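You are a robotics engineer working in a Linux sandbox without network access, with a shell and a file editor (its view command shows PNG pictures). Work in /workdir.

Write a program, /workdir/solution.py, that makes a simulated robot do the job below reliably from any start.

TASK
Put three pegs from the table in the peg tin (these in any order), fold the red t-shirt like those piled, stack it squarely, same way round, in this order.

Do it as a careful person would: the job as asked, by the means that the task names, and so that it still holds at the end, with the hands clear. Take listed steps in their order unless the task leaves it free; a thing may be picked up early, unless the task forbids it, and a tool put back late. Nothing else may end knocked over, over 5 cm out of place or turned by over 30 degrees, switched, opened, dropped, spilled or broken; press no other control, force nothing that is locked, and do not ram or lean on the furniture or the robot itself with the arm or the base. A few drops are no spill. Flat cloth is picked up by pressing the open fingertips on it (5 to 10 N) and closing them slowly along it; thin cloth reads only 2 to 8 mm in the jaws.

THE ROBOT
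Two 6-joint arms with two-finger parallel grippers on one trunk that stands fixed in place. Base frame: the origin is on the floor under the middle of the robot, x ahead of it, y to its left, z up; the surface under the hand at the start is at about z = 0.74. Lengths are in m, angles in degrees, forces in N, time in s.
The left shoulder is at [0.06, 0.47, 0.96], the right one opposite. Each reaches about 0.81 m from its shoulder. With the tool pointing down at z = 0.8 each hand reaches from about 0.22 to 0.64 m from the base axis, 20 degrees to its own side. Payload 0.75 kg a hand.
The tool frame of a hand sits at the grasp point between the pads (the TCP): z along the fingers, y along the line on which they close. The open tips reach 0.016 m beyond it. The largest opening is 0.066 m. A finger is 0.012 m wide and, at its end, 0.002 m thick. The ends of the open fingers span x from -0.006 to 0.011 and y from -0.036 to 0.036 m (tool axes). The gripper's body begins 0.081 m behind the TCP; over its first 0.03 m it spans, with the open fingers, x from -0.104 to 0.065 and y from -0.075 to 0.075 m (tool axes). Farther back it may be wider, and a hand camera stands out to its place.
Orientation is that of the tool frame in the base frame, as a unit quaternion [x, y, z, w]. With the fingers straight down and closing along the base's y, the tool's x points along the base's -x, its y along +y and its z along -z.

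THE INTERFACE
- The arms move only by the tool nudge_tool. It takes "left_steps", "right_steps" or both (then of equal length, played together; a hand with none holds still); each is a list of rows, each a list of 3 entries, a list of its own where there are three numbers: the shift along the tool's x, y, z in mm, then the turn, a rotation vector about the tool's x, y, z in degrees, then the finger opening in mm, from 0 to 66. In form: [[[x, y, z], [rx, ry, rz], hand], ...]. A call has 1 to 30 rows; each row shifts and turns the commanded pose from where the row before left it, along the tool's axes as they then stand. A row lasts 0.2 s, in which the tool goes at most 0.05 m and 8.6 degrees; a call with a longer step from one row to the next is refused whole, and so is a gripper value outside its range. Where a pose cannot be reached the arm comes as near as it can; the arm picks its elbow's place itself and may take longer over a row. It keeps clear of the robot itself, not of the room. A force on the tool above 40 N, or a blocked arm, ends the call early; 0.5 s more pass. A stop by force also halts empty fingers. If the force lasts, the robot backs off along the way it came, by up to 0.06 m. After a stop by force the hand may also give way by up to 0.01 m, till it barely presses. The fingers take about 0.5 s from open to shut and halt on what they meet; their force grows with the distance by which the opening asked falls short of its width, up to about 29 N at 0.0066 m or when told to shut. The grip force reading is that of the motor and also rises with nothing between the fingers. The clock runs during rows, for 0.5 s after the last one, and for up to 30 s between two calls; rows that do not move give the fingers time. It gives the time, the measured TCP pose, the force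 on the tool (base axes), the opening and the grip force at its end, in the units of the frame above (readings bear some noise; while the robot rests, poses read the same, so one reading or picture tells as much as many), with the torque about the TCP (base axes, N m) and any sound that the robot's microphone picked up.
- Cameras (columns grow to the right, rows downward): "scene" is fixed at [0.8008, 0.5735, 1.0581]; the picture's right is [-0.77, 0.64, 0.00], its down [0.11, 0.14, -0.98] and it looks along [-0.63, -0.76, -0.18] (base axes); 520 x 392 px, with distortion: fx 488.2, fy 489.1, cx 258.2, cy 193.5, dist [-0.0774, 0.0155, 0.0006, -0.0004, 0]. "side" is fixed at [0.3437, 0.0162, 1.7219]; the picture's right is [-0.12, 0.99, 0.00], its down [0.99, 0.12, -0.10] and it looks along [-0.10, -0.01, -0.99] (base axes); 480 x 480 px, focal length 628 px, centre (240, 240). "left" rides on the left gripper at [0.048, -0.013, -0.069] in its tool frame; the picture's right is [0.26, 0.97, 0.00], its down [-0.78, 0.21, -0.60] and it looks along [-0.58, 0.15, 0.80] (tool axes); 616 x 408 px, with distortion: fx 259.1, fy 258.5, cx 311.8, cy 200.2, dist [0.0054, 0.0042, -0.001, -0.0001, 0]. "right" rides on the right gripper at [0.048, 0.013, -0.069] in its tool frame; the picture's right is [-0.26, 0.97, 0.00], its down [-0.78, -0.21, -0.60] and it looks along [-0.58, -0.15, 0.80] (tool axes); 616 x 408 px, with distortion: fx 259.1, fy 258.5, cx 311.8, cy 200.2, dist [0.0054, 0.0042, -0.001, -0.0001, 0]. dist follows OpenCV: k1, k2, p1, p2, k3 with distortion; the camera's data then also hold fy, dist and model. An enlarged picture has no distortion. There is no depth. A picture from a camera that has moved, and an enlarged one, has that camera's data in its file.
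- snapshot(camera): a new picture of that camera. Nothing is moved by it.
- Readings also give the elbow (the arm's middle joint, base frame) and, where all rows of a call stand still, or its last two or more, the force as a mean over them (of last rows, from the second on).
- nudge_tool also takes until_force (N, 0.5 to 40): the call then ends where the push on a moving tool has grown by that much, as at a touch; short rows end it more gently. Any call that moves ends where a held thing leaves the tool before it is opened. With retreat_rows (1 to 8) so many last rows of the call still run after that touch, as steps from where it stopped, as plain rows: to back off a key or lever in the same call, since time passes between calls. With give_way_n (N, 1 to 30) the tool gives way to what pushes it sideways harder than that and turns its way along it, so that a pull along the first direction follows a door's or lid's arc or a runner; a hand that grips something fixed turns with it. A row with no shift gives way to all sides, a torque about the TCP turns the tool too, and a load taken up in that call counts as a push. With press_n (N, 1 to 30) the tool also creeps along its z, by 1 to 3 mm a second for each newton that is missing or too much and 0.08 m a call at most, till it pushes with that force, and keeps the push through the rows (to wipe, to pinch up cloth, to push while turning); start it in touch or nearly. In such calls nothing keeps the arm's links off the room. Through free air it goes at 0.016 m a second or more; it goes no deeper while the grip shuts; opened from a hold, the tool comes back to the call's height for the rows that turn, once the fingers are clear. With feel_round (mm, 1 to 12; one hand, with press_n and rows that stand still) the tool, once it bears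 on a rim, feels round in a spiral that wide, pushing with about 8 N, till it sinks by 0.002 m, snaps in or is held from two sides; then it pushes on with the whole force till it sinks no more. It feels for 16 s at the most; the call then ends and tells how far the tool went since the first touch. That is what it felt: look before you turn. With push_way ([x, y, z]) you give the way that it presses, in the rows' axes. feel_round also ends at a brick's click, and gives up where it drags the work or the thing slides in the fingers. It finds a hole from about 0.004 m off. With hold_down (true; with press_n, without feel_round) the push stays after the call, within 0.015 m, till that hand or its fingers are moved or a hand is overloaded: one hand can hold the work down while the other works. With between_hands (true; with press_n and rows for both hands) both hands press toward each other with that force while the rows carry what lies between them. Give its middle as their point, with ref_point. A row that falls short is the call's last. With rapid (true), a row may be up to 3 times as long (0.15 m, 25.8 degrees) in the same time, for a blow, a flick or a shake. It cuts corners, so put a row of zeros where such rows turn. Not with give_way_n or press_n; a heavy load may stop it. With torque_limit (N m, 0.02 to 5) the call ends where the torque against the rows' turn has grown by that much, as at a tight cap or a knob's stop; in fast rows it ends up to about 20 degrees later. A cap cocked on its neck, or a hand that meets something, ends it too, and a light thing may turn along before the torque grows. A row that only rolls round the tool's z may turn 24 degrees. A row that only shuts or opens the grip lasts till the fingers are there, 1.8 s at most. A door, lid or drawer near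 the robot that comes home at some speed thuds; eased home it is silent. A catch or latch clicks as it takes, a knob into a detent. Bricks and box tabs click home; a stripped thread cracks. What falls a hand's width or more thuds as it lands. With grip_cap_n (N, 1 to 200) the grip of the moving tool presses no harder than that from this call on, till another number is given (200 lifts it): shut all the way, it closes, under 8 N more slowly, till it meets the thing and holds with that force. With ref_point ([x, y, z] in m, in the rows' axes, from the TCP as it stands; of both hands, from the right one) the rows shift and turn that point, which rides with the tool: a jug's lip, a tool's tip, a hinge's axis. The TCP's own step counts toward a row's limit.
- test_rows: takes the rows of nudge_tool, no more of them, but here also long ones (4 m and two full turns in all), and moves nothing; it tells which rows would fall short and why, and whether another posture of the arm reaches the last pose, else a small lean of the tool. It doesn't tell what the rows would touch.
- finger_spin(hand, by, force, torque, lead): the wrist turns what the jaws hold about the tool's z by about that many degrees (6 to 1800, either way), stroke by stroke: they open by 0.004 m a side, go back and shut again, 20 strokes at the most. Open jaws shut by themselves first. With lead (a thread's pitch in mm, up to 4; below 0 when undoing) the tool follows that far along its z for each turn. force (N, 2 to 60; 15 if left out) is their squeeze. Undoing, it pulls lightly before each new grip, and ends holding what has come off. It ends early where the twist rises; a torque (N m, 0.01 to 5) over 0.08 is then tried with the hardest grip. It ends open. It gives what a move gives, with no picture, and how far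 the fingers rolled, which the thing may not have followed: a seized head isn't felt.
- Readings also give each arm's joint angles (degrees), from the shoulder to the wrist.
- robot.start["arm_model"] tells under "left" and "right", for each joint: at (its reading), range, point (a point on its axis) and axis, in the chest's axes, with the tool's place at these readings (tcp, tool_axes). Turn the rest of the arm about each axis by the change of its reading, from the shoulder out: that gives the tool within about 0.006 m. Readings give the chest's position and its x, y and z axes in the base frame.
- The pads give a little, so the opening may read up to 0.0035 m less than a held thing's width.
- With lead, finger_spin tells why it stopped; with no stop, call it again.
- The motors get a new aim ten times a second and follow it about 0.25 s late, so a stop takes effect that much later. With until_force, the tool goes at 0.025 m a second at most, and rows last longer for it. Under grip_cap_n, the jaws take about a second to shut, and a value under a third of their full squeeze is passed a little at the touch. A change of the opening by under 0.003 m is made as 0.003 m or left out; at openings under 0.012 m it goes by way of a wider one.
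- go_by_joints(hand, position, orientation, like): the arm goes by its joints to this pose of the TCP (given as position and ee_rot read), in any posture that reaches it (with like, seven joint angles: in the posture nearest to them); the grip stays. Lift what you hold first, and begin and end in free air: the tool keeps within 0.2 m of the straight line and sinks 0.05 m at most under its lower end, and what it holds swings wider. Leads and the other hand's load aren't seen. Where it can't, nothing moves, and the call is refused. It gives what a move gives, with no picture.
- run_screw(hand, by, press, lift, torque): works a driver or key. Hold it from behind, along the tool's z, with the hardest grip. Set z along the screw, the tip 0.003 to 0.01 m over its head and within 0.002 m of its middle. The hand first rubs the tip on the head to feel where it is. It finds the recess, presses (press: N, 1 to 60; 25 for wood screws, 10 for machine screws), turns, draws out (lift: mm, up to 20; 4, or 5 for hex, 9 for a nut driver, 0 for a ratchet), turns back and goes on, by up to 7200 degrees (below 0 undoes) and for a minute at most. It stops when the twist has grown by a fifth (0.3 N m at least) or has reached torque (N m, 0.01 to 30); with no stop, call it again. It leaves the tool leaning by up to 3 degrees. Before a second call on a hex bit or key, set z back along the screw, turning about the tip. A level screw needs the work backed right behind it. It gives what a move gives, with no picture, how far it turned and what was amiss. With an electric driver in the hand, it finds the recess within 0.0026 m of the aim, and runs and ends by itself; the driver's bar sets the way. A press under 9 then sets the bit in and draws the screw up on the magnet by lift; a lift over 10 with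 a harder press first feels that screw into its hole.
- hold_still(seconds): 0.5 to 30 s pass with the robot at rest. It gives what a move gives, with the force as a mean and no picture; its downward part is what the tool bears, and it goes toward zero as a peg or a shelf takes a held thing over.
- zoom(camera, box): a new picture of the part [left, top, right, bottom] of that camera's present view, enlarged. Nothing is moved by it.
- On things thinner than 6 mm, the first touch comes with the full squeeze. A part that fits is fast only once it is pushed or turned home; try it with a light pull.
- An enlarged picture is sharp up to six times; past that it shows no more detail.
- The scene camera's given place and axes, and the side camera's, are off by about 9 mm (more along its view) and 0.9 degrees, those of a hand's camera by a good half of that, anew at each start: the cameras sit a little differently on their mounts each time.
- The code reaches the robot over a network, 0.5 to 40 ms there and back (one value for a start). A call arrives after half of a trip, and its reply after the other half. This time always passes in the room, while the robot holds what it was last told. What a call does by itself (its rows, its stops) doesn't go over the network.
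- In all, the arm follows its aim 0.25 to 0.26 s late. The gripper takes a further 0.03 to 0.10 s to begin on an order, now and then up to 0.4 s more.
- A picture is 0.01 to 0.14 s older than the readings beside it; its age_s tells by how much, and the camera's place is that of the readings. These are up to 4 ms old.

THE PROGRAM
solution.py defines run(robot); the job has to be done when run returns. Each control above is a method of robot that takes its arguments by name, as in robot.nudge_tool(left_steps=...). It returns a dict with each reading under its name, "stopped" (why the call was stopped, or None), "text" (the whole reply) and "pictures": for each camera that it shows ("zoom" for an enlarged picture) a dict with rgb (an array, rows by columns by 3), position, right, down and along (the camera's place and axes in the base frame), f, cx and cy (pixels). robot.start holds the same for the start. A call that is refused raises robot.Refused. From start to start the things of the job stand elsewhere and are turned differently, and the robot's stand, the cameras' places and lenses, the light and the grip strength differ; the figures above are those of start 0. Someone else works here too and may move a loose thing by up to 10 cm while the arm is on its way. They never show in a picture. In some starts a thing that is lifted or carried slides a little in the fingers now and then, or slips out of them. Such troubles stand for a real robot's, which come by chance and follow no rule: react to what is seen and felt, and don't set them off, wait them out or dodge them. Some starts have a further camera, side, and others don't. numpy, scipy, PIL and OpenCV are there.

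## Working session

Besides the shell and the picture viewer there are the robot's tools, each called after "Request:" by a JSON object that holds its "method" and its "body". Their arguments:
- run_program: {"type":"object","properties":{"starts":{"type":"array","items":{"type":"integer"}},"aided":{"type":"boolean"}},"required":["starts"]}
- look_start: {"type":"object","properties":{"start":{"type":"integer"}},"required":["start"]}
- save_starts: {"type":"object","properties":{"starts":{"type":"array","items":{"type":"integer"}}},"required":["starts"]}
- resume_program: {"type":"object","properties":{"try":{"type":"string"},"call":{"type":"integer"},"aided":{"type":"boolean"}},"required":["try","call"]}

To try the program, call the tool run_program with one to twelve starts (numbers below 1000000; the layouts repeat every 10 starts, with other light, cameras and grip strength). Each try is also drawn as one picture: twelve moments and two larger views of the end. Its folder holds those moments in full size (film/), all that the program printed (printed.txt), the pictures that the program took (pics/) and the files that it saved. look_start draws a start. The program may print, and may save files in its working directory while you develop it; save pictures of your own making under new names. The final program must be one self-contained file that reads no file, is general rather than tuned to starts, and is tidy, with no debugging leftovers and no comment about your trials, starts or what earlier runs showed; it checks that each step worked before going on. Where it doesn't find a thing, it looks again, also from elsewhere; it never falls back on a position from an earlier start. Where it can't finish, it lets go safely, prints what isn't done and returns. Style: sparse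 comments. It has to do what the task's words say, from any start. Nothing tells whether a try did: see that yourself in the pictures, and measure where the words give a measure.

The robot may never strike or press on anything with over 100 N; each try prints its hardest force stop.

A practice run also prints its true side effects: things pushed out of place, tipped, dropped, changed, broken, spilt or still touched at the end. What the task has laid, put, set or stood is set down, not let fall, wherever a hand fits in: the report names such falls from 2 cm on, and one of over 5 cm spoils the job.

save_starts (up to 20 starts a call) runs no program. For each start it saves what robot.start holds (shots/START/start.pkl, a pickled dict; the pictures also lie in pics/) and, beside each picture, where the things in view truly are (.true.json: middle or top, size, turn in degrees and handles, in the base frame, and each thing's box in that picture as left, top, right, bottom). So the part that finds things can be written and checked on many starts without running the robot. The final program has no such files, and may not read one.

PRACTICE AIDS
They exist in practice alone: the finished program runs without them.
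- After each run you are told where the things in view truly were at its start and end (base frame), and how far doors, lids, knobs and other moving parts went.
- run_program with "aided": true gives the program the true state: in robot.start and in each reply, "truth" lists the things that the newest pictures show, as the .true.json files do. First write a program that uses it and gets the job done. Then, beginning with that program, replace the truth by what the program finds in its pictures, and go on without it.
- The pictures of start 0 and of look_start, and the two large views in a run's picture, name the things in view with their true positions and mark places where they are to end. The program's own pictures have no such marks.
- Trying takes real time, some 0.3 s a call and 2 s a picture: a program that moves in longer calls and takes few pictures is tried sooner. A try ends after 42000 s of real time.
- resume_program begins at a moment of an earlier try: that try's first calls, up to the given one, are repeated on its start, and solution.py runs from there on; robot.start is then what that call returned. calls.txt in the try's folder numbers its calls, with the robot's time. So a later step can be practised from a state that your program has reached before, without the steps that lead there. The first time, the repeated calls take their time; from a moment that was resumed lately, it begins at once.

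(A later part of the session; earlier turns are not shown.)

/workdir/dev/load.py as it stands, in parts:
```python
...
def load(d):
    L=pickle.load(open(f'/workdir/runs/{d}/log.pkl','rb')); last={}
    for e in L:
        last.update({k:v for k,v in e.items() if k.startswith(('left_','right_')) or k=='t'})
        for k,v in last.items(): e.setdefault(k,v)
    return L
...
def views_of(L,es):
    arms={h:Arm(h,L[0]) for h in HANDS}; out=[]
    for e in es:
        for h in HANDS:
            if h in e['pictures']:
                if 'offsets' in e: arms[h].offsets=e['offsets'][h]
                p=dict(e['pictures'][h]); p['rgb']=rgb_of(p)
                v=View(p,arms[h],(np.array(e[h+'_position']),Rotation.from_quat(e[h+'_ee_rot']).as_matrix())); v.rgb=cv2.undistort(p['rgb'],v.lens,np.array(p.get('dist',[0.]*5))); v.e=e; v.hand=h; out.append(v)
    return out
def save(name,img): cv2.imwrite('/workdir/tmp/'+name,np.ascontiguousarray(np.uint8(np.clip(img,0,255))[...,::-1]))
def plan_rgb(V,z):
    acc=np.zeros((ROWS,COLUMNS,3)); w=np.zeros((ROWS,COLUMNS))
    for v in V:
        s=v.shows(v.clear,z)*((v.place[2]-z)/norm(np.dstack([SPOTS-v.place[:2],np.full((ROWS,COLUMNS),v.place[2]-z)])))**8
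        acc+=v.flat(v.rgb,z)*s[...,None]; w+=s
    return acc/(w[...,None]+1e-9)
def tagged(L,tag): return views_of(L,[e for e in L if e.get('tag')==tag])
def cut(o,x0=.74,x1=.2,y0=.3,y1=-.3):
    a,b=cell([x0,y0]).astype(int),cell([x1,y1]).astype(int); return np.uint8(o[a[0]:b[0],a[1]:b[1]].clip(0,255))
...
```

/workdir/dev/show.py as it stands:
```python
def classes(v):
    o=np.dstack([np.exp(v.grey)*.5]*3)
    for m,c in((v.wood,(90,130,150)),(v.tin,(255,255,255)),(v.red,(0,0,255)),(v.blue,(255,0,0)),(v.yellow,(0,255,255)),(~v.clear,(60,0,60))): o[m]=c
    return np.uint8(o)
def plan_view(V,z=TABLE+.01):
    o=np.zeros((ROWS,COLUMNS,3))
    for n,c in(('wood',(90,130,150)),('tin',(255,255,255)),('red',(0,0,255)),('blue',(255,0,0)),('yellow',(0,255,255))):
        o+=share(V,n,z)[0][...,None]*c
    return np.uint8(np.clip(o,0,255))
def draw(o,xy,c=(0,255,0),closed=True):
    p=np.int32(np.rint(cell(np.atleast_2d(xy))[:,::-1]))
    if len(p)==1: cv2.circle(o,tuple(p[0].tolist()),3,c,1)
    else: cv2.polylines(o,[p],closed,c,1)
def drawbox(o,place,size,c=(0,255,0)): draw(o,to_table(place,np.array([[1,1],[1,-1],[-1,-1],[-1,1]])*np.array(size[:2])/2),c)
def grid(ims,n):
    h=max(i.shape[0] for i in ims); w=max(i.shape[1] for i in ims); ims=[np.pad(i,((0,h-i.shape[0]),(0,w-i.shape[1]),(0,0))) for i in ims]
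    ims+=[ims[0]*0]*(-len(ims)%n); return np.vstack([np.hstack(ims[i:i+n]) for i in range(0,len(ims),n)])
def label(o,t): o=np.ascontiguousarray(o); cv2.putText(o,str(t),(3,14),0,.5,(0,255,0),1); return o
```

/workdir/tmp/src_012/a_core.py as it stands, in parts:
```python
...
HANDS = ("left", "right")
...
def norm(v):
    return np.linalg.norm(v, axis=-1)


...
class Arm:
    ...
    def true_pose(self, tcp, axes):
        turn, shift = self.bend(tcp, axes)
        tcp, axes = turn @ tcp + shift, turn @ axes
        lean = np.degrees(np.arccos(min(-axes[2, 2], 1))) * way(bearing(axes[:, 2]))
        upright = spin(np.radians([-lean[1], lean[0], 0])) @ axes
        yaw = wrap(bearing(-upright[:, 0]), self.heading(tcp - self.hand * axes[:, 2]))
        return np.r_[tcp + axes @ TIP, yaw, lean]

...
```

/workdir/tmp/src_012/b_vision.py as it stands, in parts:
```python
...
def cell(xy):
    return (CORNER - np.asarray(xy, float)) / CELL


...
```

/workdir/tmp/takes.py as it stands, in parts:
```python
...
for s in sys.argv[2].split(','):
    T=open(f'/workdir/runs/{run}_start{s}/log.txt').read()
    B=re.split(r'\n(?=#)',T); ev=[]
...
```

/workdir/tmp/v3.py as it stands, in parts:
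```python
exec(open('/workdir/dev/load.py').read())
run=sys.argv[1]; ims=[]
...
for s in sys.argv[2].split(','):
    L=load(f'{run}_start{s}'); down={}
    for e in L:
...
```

```bash
cd /workdir
cat > tmp/v4.py <<'EOF'
exec(open('/workdir/dev/load.py').read())
import re
run=sys.argv[1]; ims=[]
for s in sys.argv[2].split(','):
    L=load(f'{run}_start{s}'); T=open(f'/workdir/runs/{run}_start{s}/log.txt').read()
    oc=lambda tag: np.array(eval(re.findall('PEEK '+tag+r" .*'own_corners': (\[\[.*?\]\])",T)[-1]))
    e=[e for e in L if e.get('tag')=='swapped>hung'][0]; V=tagged(L,'swapped'); arms={v.hand:v.arm for v in V}
    P={h:arms[h].true_pose(np.array(e[h+'_position']),Rotation.from_quat(e[h+'_ee_rot']).as_matrix()) for h in HANDS}
    c=oc('swapped>hung'); d=[norm(c[k]-P[h][:3]) for k,h in enumerate(HANDS)]
    o=np.uint8(plan_rgb(V,.748).clip(0,255)); o=cv2.resize(cut(o,.6,.2,.2,-.12),None,fx=2,fy=2,interpolation=cv2.INTER_CUBIC)
    px=lambda xy: tuple(np.int32((cell(xy)-cell([.6,.2]))[::-1]*2))
    for k in (0,1): cv2.circle(o,px(oc('swapped')[k][:2]),4,(0,255,0),-1)
    for e in L:
        if e.get('close')==('swapped>','shut'):
            for h in e['pictures']: cv2.circle(o,px(arms[h].true_pose(np.array(e[h+'_position']),Rotation.from_quat(e[h+'_ee_rot']).as_matrix())[:2]),4,(0,0,255),-1)
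    ims.append(label(o,f'{s} L {d[0]*1e3:.0f} R {d[1]*1e3:.0f} z{oc("swapped")[:2,2]}'))
save('a.png',grid(ims,4))
EOF
python tmp/v4.py 012 0,1,2,3,4,5,6,7,8,9,10,11
```

```text
(no output)
```

View /workdir/tmp/a.png

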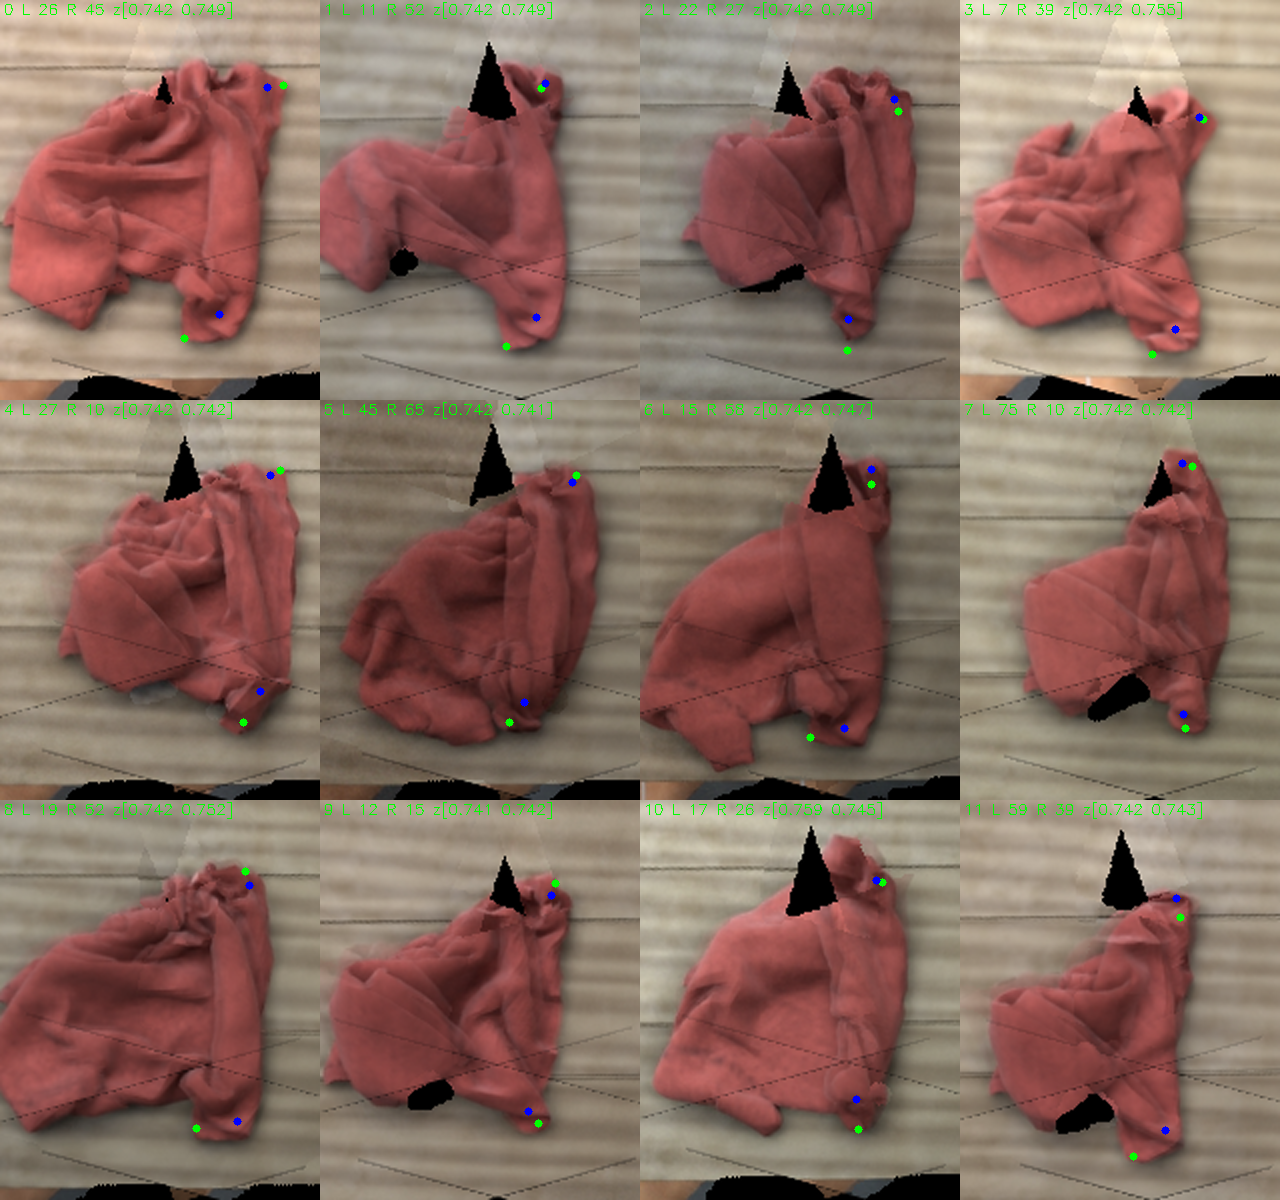

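```bash
cd /workdir && python - <<'EOF'
import pickle,glob,numpy as np
for run in ('008','009','010','012'):
  for d in sorted(glob.glob(f'/workdir/runs/{run}_start*')):
    try: L=pickle.load(open(d+'/log.pkl','rb'))
    except Exception: continue
    last={}; pos={}
    for e in L:
        for h in('left','right'):
            if h+'_position' in e: pos.setdefault(h,[]).append(e[h+'_position'])
        for t in e.get('truth') or []:
            n=t['name']
            if n in('peg tin','red t-shirt','folded blue t-shirt','peg') and 'centre' in t:
                c=np.array(t['centre'])
                if n=='peg':
                    old=last.setdefault('pegs',[])
                    if e['t' ] if 't' in e else 0: pass
                    if not any(np.linalg.norm(c-o)<.012 for o in old):
                        if len(old)>=3 and c[2]<.7495: print(d[-11:],e['n'],e['who'],'new peg spot',c)
                        old.append(c)
                elif n in last and np.linalg.norm(c[:2]-last[n][0][:2])>.015 and not any(w in ' '.join(x['who'] for x in L[last[n][1]:e['n']+1]) for w in('slide','take','put_down','lay','fold','swap','pinch','spread','stack','let_go','push','carry','lift')):
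                    print(d[-11:],e['n'],e['who'],n,last[n][0],c)
                if n!='peg': last[n]=(c,e['n'])
EOF
grep -B7 -A6 '^#230' runs/012_start6/log.txt | cut -c1-150
```

```text
/008_start3 36 note<set_peg_down new peg spot [ 0.308 -0.151  0.743]
/008_start3 36 note<set_peg_down peg tin [ 0.441 -0.056  0.76 ] [ 0.418 -0.093  0.76 ]
/009_start2 26 note<pick_peg new peg spot [ 0.408 -0.184  0.748]
/009_start3 46 note<pick_peg new peg spot [ 0.386 -0.232  0.748]
/009_start4 52 note<place_peg new peg spot [ 0.732 -0.228  0.747]
/009_start4 69 note<slide_tin new peg spot [ 0.728 -0.332  0.747]
/009_start7 45 note<pick_peg new peg spot [ 0.223 -0.236  0.748]
/009_start7 46 note<pick_peg new peg spot [ 0.225 -0.302  0.748]
/009_start7 65 note<place_peg new peg spot [ 0.423 -0.147  0.747]
/009_start7 82 note<slide_tin new peg spot [ 0.584 -0.326  0.747]
/009_start8 36 note<pick_peg new peg spot [ 0.335 -0.3    0.748]
/009_start9 69 note<slide_tin new peg spot [ 0.636 -0.308  0.749]
/010_start2 51 note<place_peg new peg spot [ 0.66  -0.174  0.747]
/010_start2 67 note<slide_tin new peg spot [ 0.662 -0.243  0.747]
/010_start4 67 note<slide_tin new peg spot [ 0.724 -0.255  0.747]
/012_start2 51 note<place_peg new peg spot [ 0.664 -0.173  0.747]
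/012_start2 65 note<slide_tin new peg spot [ 0.666 -0.295  0.747]
/012_start3 33 note<pick_peg new peg spot [ 0.291 -0.167  0.748]
/012_start3 35 note<pick_peg new peg spot [ 0.268 -0.18   0.748]
/012_start5 51 note<place_peg new peg spot [ 0.425 -0.065  0.747]
/012_start5 65 note<slide_tin new peg spot [ 0.608 -0.315  0.747]
/012_start6 35 note<pick_peg new peg spot [ 0.406 -0.287  0.748]
/012_start7 51 note<place_peg new peg spot [ 0.422 -0.149  0.747]
/012_start7 65 note<slide_tin new peg spot [ 0.606 -0.306  0.747]
SIDE left rest [-0.426 -0.125] 0.026
#225 take<fold rows 10 t 231.6 real 3010  
     l [0.654, 0.155, 0.779] [-9.0, 30.0, -5.0] e [1.0, -3.0, 7.0] F [-0.1, 1.3, 2.0] w 40.3
#226 take<fold rows 5 t 233.1 real 3038  
     l [0.653, 0.158, 0.727] [-9.0, 30.0, -5.0] e [5.0, -9.0, 20.0] F [-8.4, 5.3, 10.8] w 40.3
#228 take<fold rows 6 t 234.9 real 3100  
     l [0.65, 0.143, 0.731] [-9.0, 30.0, -5.0] e [10.0, -3.0, 17.0] F [2.4, -0.8, 8.6] w 2.2
#230 fold<fold_side rows 6 t 236.6 real 3158 FAILED stopped in row 6 (left hand): the held thing left the tool; the commanded pose is now the measured
     l [0.652, 0.125, 0.78] [-9.0, 32.0, -5.0] e [-4.0, 7.0, -19.0] F [2.8, -2.4, 0.5] w 0.7
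#232 fold<fold_side rows 6 t 238.5 real 3201  
     l [0.652, 0.106, 0.771] [-9.0, 36.0, -5.0] e [3.0, 6.0, 2.0] F [-8.3, 7.8, 2.5] w 0.7
#233 put_down<fold rows 1 t 239.2 real 3204  
     l [0.649, 0.1, 0.761] [-9.0, 36.0, -5.0] e [2.0, 5.0, 3.0] F [-8.7, 8.1, 3.0] w 0.7
#235 let_go<put_down rows 7 t 241.2 real 3214  
```

```bash
cd /workdir && wc -l src/* dev/* && cat src/a_core.py
```

```text
   297 src/a_core.py
   342 src/b_vision.py
   382 src/c_pegs.py
   392 src/d_shirt.py
    63 dev/base0.py
    83 dev/base1.py
     3 dev/build.sh
    13 dev/exp10.py
    68 dev/exp11.py
    25 dev/exp12.py
    10 dev/exp8.py
    55 dev/exp9.py
   112 dev/fake.py
     1 dev/ids.py
    37 dev/load.py
     9 dev/rate.py
    14 dev/sheet.py
    18 dev/show.py
    46 dev/spy.py
    13 dev/stages.py
   111 dev/vis0.py
  2094 total
"""Puts the pegs in the tin, then folds the red t-shirt and stacks it on the pile.

A pose is [x, y, z, yaw, lean_x, lean_y] of the point between the fingertips. With yaw 0 the
fingers close along y; the lean (degrees) is the way they point off the vertical.
A place is [x, y, angle] of a thing on the table.
"""
import cv2
import numpy as np
from scipy import ndimage
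from scipy.optimize import minimize
from scipy.spatial.distance import cdist
from scipy.spatial.transform import Rotation

HANDS = ("left", "right")
SIDE = {"left": 1, "right": -1}
TABLE = 0.74
TIP = np.array([0.002, 0.0, 0.016])
DOWN = np.diag([-1.0, 1.0, -1.0])
UP = np.array([0.0, 0.0, 1.0, 0.0, 0.0, 0.0])
OPEN = 66.0
BASE_EDGE = 0.245


class GiveUp(Exception):
    pass


def norm(v):
    return np.linalg.norm(v, axis=-1)


def unit(v):
    return v / norm(v)


def way(degrees):
    return np.stack([np.cos(np.radians(degrees)), np.sin(np.radians(degrees))], -1)


def bearing(v):
    return np.degrees(np.arctan2(v[..., 1], v[..., 0]))


def wrap(angle, about=0.0, period=360.0):
    return (angle - about + period / 2) % period - period / 2 + about


def spin(vector):
    return cv2.Rodrigues(np.asarray(vector, float))[0]


def to_table(place, points):
    c, s = way(place[2])
    return np.asarray(points, float) @ [[c, s], [-s, c]] + place[:2]


def to_thing(place, points):
    c, s = way(place[2])
    return (np.asarray(points, float) - place[:2]) @ [[c, -s], [s, c]]


def pose(xy, z, yaw, lean=0.0, toward=None):
    return np.r_[xy[0], xy[1], z, yaw, lean * way(yaw if toward is None else toward)]


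def raised(p, z):
    return np.r_[p[:2], z, p[3:]]


def frame(p):
    """The TCP and the tool's axes for a pose."""
    axes = spin(np.radians([p[5], -p[4], 0])) @ spin([0, 0, np.radians(p[3])]) @ DOWN
    return p[:3] - axes @ TIP, axes


def base_lean(p):
    """How far ahead a hand may lean at that pose before its body meets the robot's base."""
    room = p[0] - BASE_EDGE - 0.015 * abs(way(p[3])[1]) + 0.35 * max(p[2] - 0.75, 0) + max(p[2] - 0.87, 0)
    return np.degrees(np.arcsin(np.clip(room / 0.1, -0.6, 1)))


def hand_gap(first, second):
    """The gap between the bodies of two hands at these poses."""
    rail = np.mgrid[-0.03:0.03:3j, -0.075:0.075:7j, -0.14:-0.08:3j].reshape(3, -1)
    cameras = np.mgrid[-0.104:0.065:8j, -0.025:0.025:3j, -0.14:-0.08:3j].reshape(3, -1)
    return cdist(*(tcp + np.c_[rail, cameras].T @ axes.T for tcp, axes in (frame(first), frame(second)))).min()


# ---------------------------------------------------------------- arms

class Arm:
    """An arm's geometry, with the offsets of its six joints and of its camera's mount."""

    def __init__(self, name, start):
        model = start["arm_model"][name]
        points = np.array(model["point"])
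        self.shoulder = points[1] + start["chest position"]
        self.upper = norm(points[3] - points[1])
        self.fore = norm(points[5] - points[3])
        self.hand = norm(model["tcp"] - points[5])
        self.offsets = np.zeros(12)

    def heading(self, xy):
        return bearing(np.asarray(xy)[..., :2] - self.shoulder[:2])

    def radius(self, xy):
        return norm(np.asarray(xy)[..., :2] - self.shoulder[:2])

    def joints(self, tcp, axes):
        """A point on each joint's axis, and the axes."""
        wrist = tcp - self.hand * axes[:, 2]
        reach = wrist - self.shoulder
        across = unit(np.cross([0, 0, 1], reach))
        cosine = (self.upper ** 2 + reach @ reach - self.fore ** 2) / (2 * self.upper * norm(reach))
        elbow = self.shoulder + self.upper * spin(-across * np.arccos(min(cosine, 1))) @ unit(reach)
        fore = unit(wrist - elbow)
        bend = np.cross(fore, axes[:, 2])
        bend = unit(bend * np.sign(bend @ across) + 0.02 * across)
        return (np.array([self.shoulder, self.shoulder, elbow, wrist, wrist, wrist]),
                np.array([[0, 0, 1], across, across, fore, bend, axes[:, 2]]))

    def bend(self, tcp, axes, sign=1):
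        """The turn and shift that take the hand from as read to as it is (or back, with -1)."""
        turn, shift = np.eye(3), np.zeros(3)
        for point, axis, angle in zip(*self.joints(tcp, axes), sign * self.offsets):
            step = spin(axis * angle)
            turn, shift = turn @ step, turn @ (point - step @ point) + shift
        return turn, shift

    def command(self, p):
        tcp, axes = frame(p)
        turn, shift = self.bend(tcp, axes, -1)
        return turn @ tcp + shift, turn @ axes

    def true_pose(self, tcp, axes):
        turn, shift = self.bend(tcp, axes)
        tcp, axes = turn @ tcp + shift, turn @ axes
        lean = np.degrees(np.arccos(min(-axes[2, 2], 1))) * way(bearing(axes[:, 2]))
        upright = spin(np.radians([-lean[1], lean[0], 0])) @ axes
        yaw = wrap(bearing(-upright[:, 0]), self.heading(tcp - self.hand * axes[:, 2]))
        return np.r_[tcp + axes @ TIP, yaw, lean]

    def reaches(self, p, margin=0.008):
        tcp, axes = self.command(p)
        (_, _, elbow, wrist, _, _), (_, _, _, fore, bend, along) = self.joints(tcp, axes)
        return (norm(wrist - self.shoulder) < self.upper + self.fore - 0.002 - margin
                and elbow[2] - self.shoulder[2] > self.upper * np.cos(np.radians(79))
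                and fore @ along > np.cos(np.radians(122))
                and bend @ axes[:, 1] > np.cos(np.radians(166))
                and abs(p[3] - self.heading(wrist)) < 170)

    def leaning(self, xy, z, yaw, least=0, most=46, toward=None):
        """The most upright pose there that is in reach, or None."""
        poses = (pose(xy, z, yaw, lean, toward) for lean in range(int(least), most, 2))
        return next((p for p in poses if self.reaches(p - 0.012 * UP, 0.014)), None)

    def eased(self, p):
        """The pose, leant as far as is needed to reach it and to keep the hand off the robot's base."""
        p = np.r_[p[:4], min(p[4], base_lean(p)), p[5]]
        leant = (p + np.r_[0, 0, 0, 0, lean * way(self.heading(p))] for lean in range(0, 90, 2))
        return next((q for q in leant if self.reaches(q)), p)

    def stance(self, wish, slack=0):
        """The pose in reach that is most like the one wished for, with the fingertips nearly level."""
        turn, ahead, aside = np.mgrid[-slack:slack + 1:10, -48:49:3, -30:31:3].reshape(3, -1)
        yaw = wish[3] + turn
        lean = ahead[:, None] * way(yaw) + aside[:, None] * way(yaw + 90)
        poses = np.c_[np.tile(wish[:3], (len(yaw), 1)), yaw, lean]
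        wrists = wish[:2] - 0.2 * np.radians(lean)
        for k in np.argsort(0.4 * abs(turn) + norm(lean - wish[4:]) + 1.5 * abs(aside), kind="stable"):
            if (self.radius(wrists[k]) < self.upper + self.fore + 0.01 and lean[k, 0] <= base_lean(poses[k])
                    and self.reaches(poses[k] - 0.01 * UP, 0.012)):
                return poses[k]
        return self.eased(wish)


def leg(poses=None, grip=None, speed=0.22, rows=1):
    """A part of a move: the poses and openings to end with, by hand."""
    return poses or {}, grip or {}, speed, rows


class Body:
    """Moves the hands between true poses and takes their pictures."""

    def __init__(self, robot):
        self.robot = robot
        self.now = robot.start
        self.arm = {h: Arm(h, robot.start) for h in HANDS}
        self.sent = {h: self.reading(h) for h in HANDS}
        self.grip = {h: OPEN for h in HANDS}

    def reading(self, hand):
        return (np.array(self.now[hand + "_position"]),
                Rotation.from_quat(self.now[hand + "_ee_rot"]).as_matrix())

    def at(self, hand):
        return self.arm[hand].true_pose(*self.reading(hand))

    def aim(self, hand):
        return self.arm[hand].true_pose(*self.sent[hand])

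    def width(self, hand):
        return self.now[hand + "_gripper_width"]

    def lag(self, hand):
        """What must be added to a pose to make up for the joints' friction, going on as last moved."""
        return np.r_[np.clip((self.aim(hand) - self.at(hand))[:3], -0.025, 0.025), 0, 0, 0]

    def plan(self, legs, stride=1):
        """For each hand that moves, its rows, each with the command that it ends at."""
        hands = [h for h in HANDS if any(h in poses or h in grip for poses, grip, _, _ in legs)]
        aim = {h: self.aim(h) for h in hands}
        sent, opening = dict(self.sent), dict(self.grip)
        plan = {h: [] for h in hands}
        for poses, grip, speed, count in legs:
            goal = {h: self.arm[h].eased(poses[h]) if h in poses else aim[h] for h in hands}
            for h in hands:
                change = goal[h] - aim[h]
                count = max(count, norm(change[:3]) / (0.2 * speed * stride))
                count = max(count, norm(change[3:]) / (7.8 * stride))
            count = int(np.ceil(count))
            for h in hands:
                widths = np.linspace(opening[h], grip.get(h, opening[h]), count + 1)
                for p, width in zip(np.linspace(aim[h], goal[h], count + 1)[1:], widths[1:]):
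                    (was, axes), (tcp, new) = sent[h], self.arm[h].command(p)
                    shift = 1000 * (tcp - was) @ axes
                    turn = np.degrees(Rotation.from_matrix(axes.T @ new).as_rotvec())
                    if stride == 1:
                        shift *= min(1, 49.5 / (norm(shift) + 1e-9))
                        turn *= min(1, 8.5 / (norm(turn) + 1e-9))
                    sent[h] = was + axes @ shift / 1000, axes @ spin(np.radians(turn))
                    plan[h].append(([shift.tolist(), turn.tolist(), float(width)], sent[h]))
                aim[h], opening[h] = goal[h], widths[-1]
        return plan

    def can(self, *legs):
        rows = {h + "_steps": [row for row, _ in rows][:30] for h, rows in self.plan(legs, 4).items()}
        try:
            return "fall short" not in self.robot.test_rows(**rows)["text"]
        except self.robot.Refused:
            return False

    def move(self, *legs, **options):
        """Plays the legs; False if the move was stopped or fell short."""
        plan = self.plan(legs)
        for first in range(0, len(next(iter(plan.values()))), 30):
            part = {h: rows[first:first + 30] for h, rows in plan.items()}
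            try:
                self.now = self.robot.nudge_tool(
                    **{h + "_steps": [row for row, _ in rows] for h, rows in part.items()}, **options)
            except self.robot.Refused:
                return False
            arrived = not self.now["stopped"] and "out of reach" not in self.now["text"]
            for h, rows in part.items():
                (_, _, self.grip[h]), self.sent[h] = rows[-1]
                (tcp, axes), (aim, wanted) = self.reading(h), self.sent[h]
                arrived &= norm(tcp - aim) < 0.06 and np.trace(axes.T @ wanted) > 2.97
            if not arrived:
                for h in part:
                    self.sent[h] = self.reading(h)
                    if self.width(h) > 0.025:
                        self.grip[h] = min(1000 * self.width(h), OPEN)
                return False
        return True

    def detour(self, starts, goals):
        """Poses to go by where the hands would else pass too near each other, or None."""
        pairs = np.linspace([starts[h] for h in HANDS], [goals[h] for h in HANDS], 9)[1:-1]
        left, right = min(pairs, key=lambda pair: hand_gap(*pair))
        if hand_gap(left, right) > 0.04:
            return None
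        for gap in np.arange(0.015, 0.1, 0.015):
            apart = np.r_[gap * unit((left - right)[:2]), 0, 0, 0, 0]
            if hand_gap(left + apart, right - apart) > 0.06:
                break
        return {"left": left + apart, "right": right - apart}

    def travel(self, poses, grip=None, height=TABLE + 0.1):
        """Goes to the poses, keeping the fingertips above that height on the way."""
        starts = {h: raised(self.aim(h), max(height * (h in poses), self.aim(h)[2])) for h in HANDS}
        goals = {h: raised(p, max(height, p[2])) for h, p in poses.items()}
        legs = []
        if any(self.aim(h)[2] < height - 0.01 for h in poses):
            legs.append(leg({h: starts[h] for h in poses}))
        via = self.detour(starts, {**starts, **goals})
        if via:
            legs.append(leg(via))
        legs.append(leg({**starts, **goals} if via else goals, grip))
        if any(p[2] < height for p in poses.values()):
            legs.append(leg(poses))
        return self.move(*legs)

    def look(self, hands=HANDS):
        return [View(self.robot.snapshot(camera=h)["pictures"][h], self.arm[h], self.reading(h))
                for h in hands]
```

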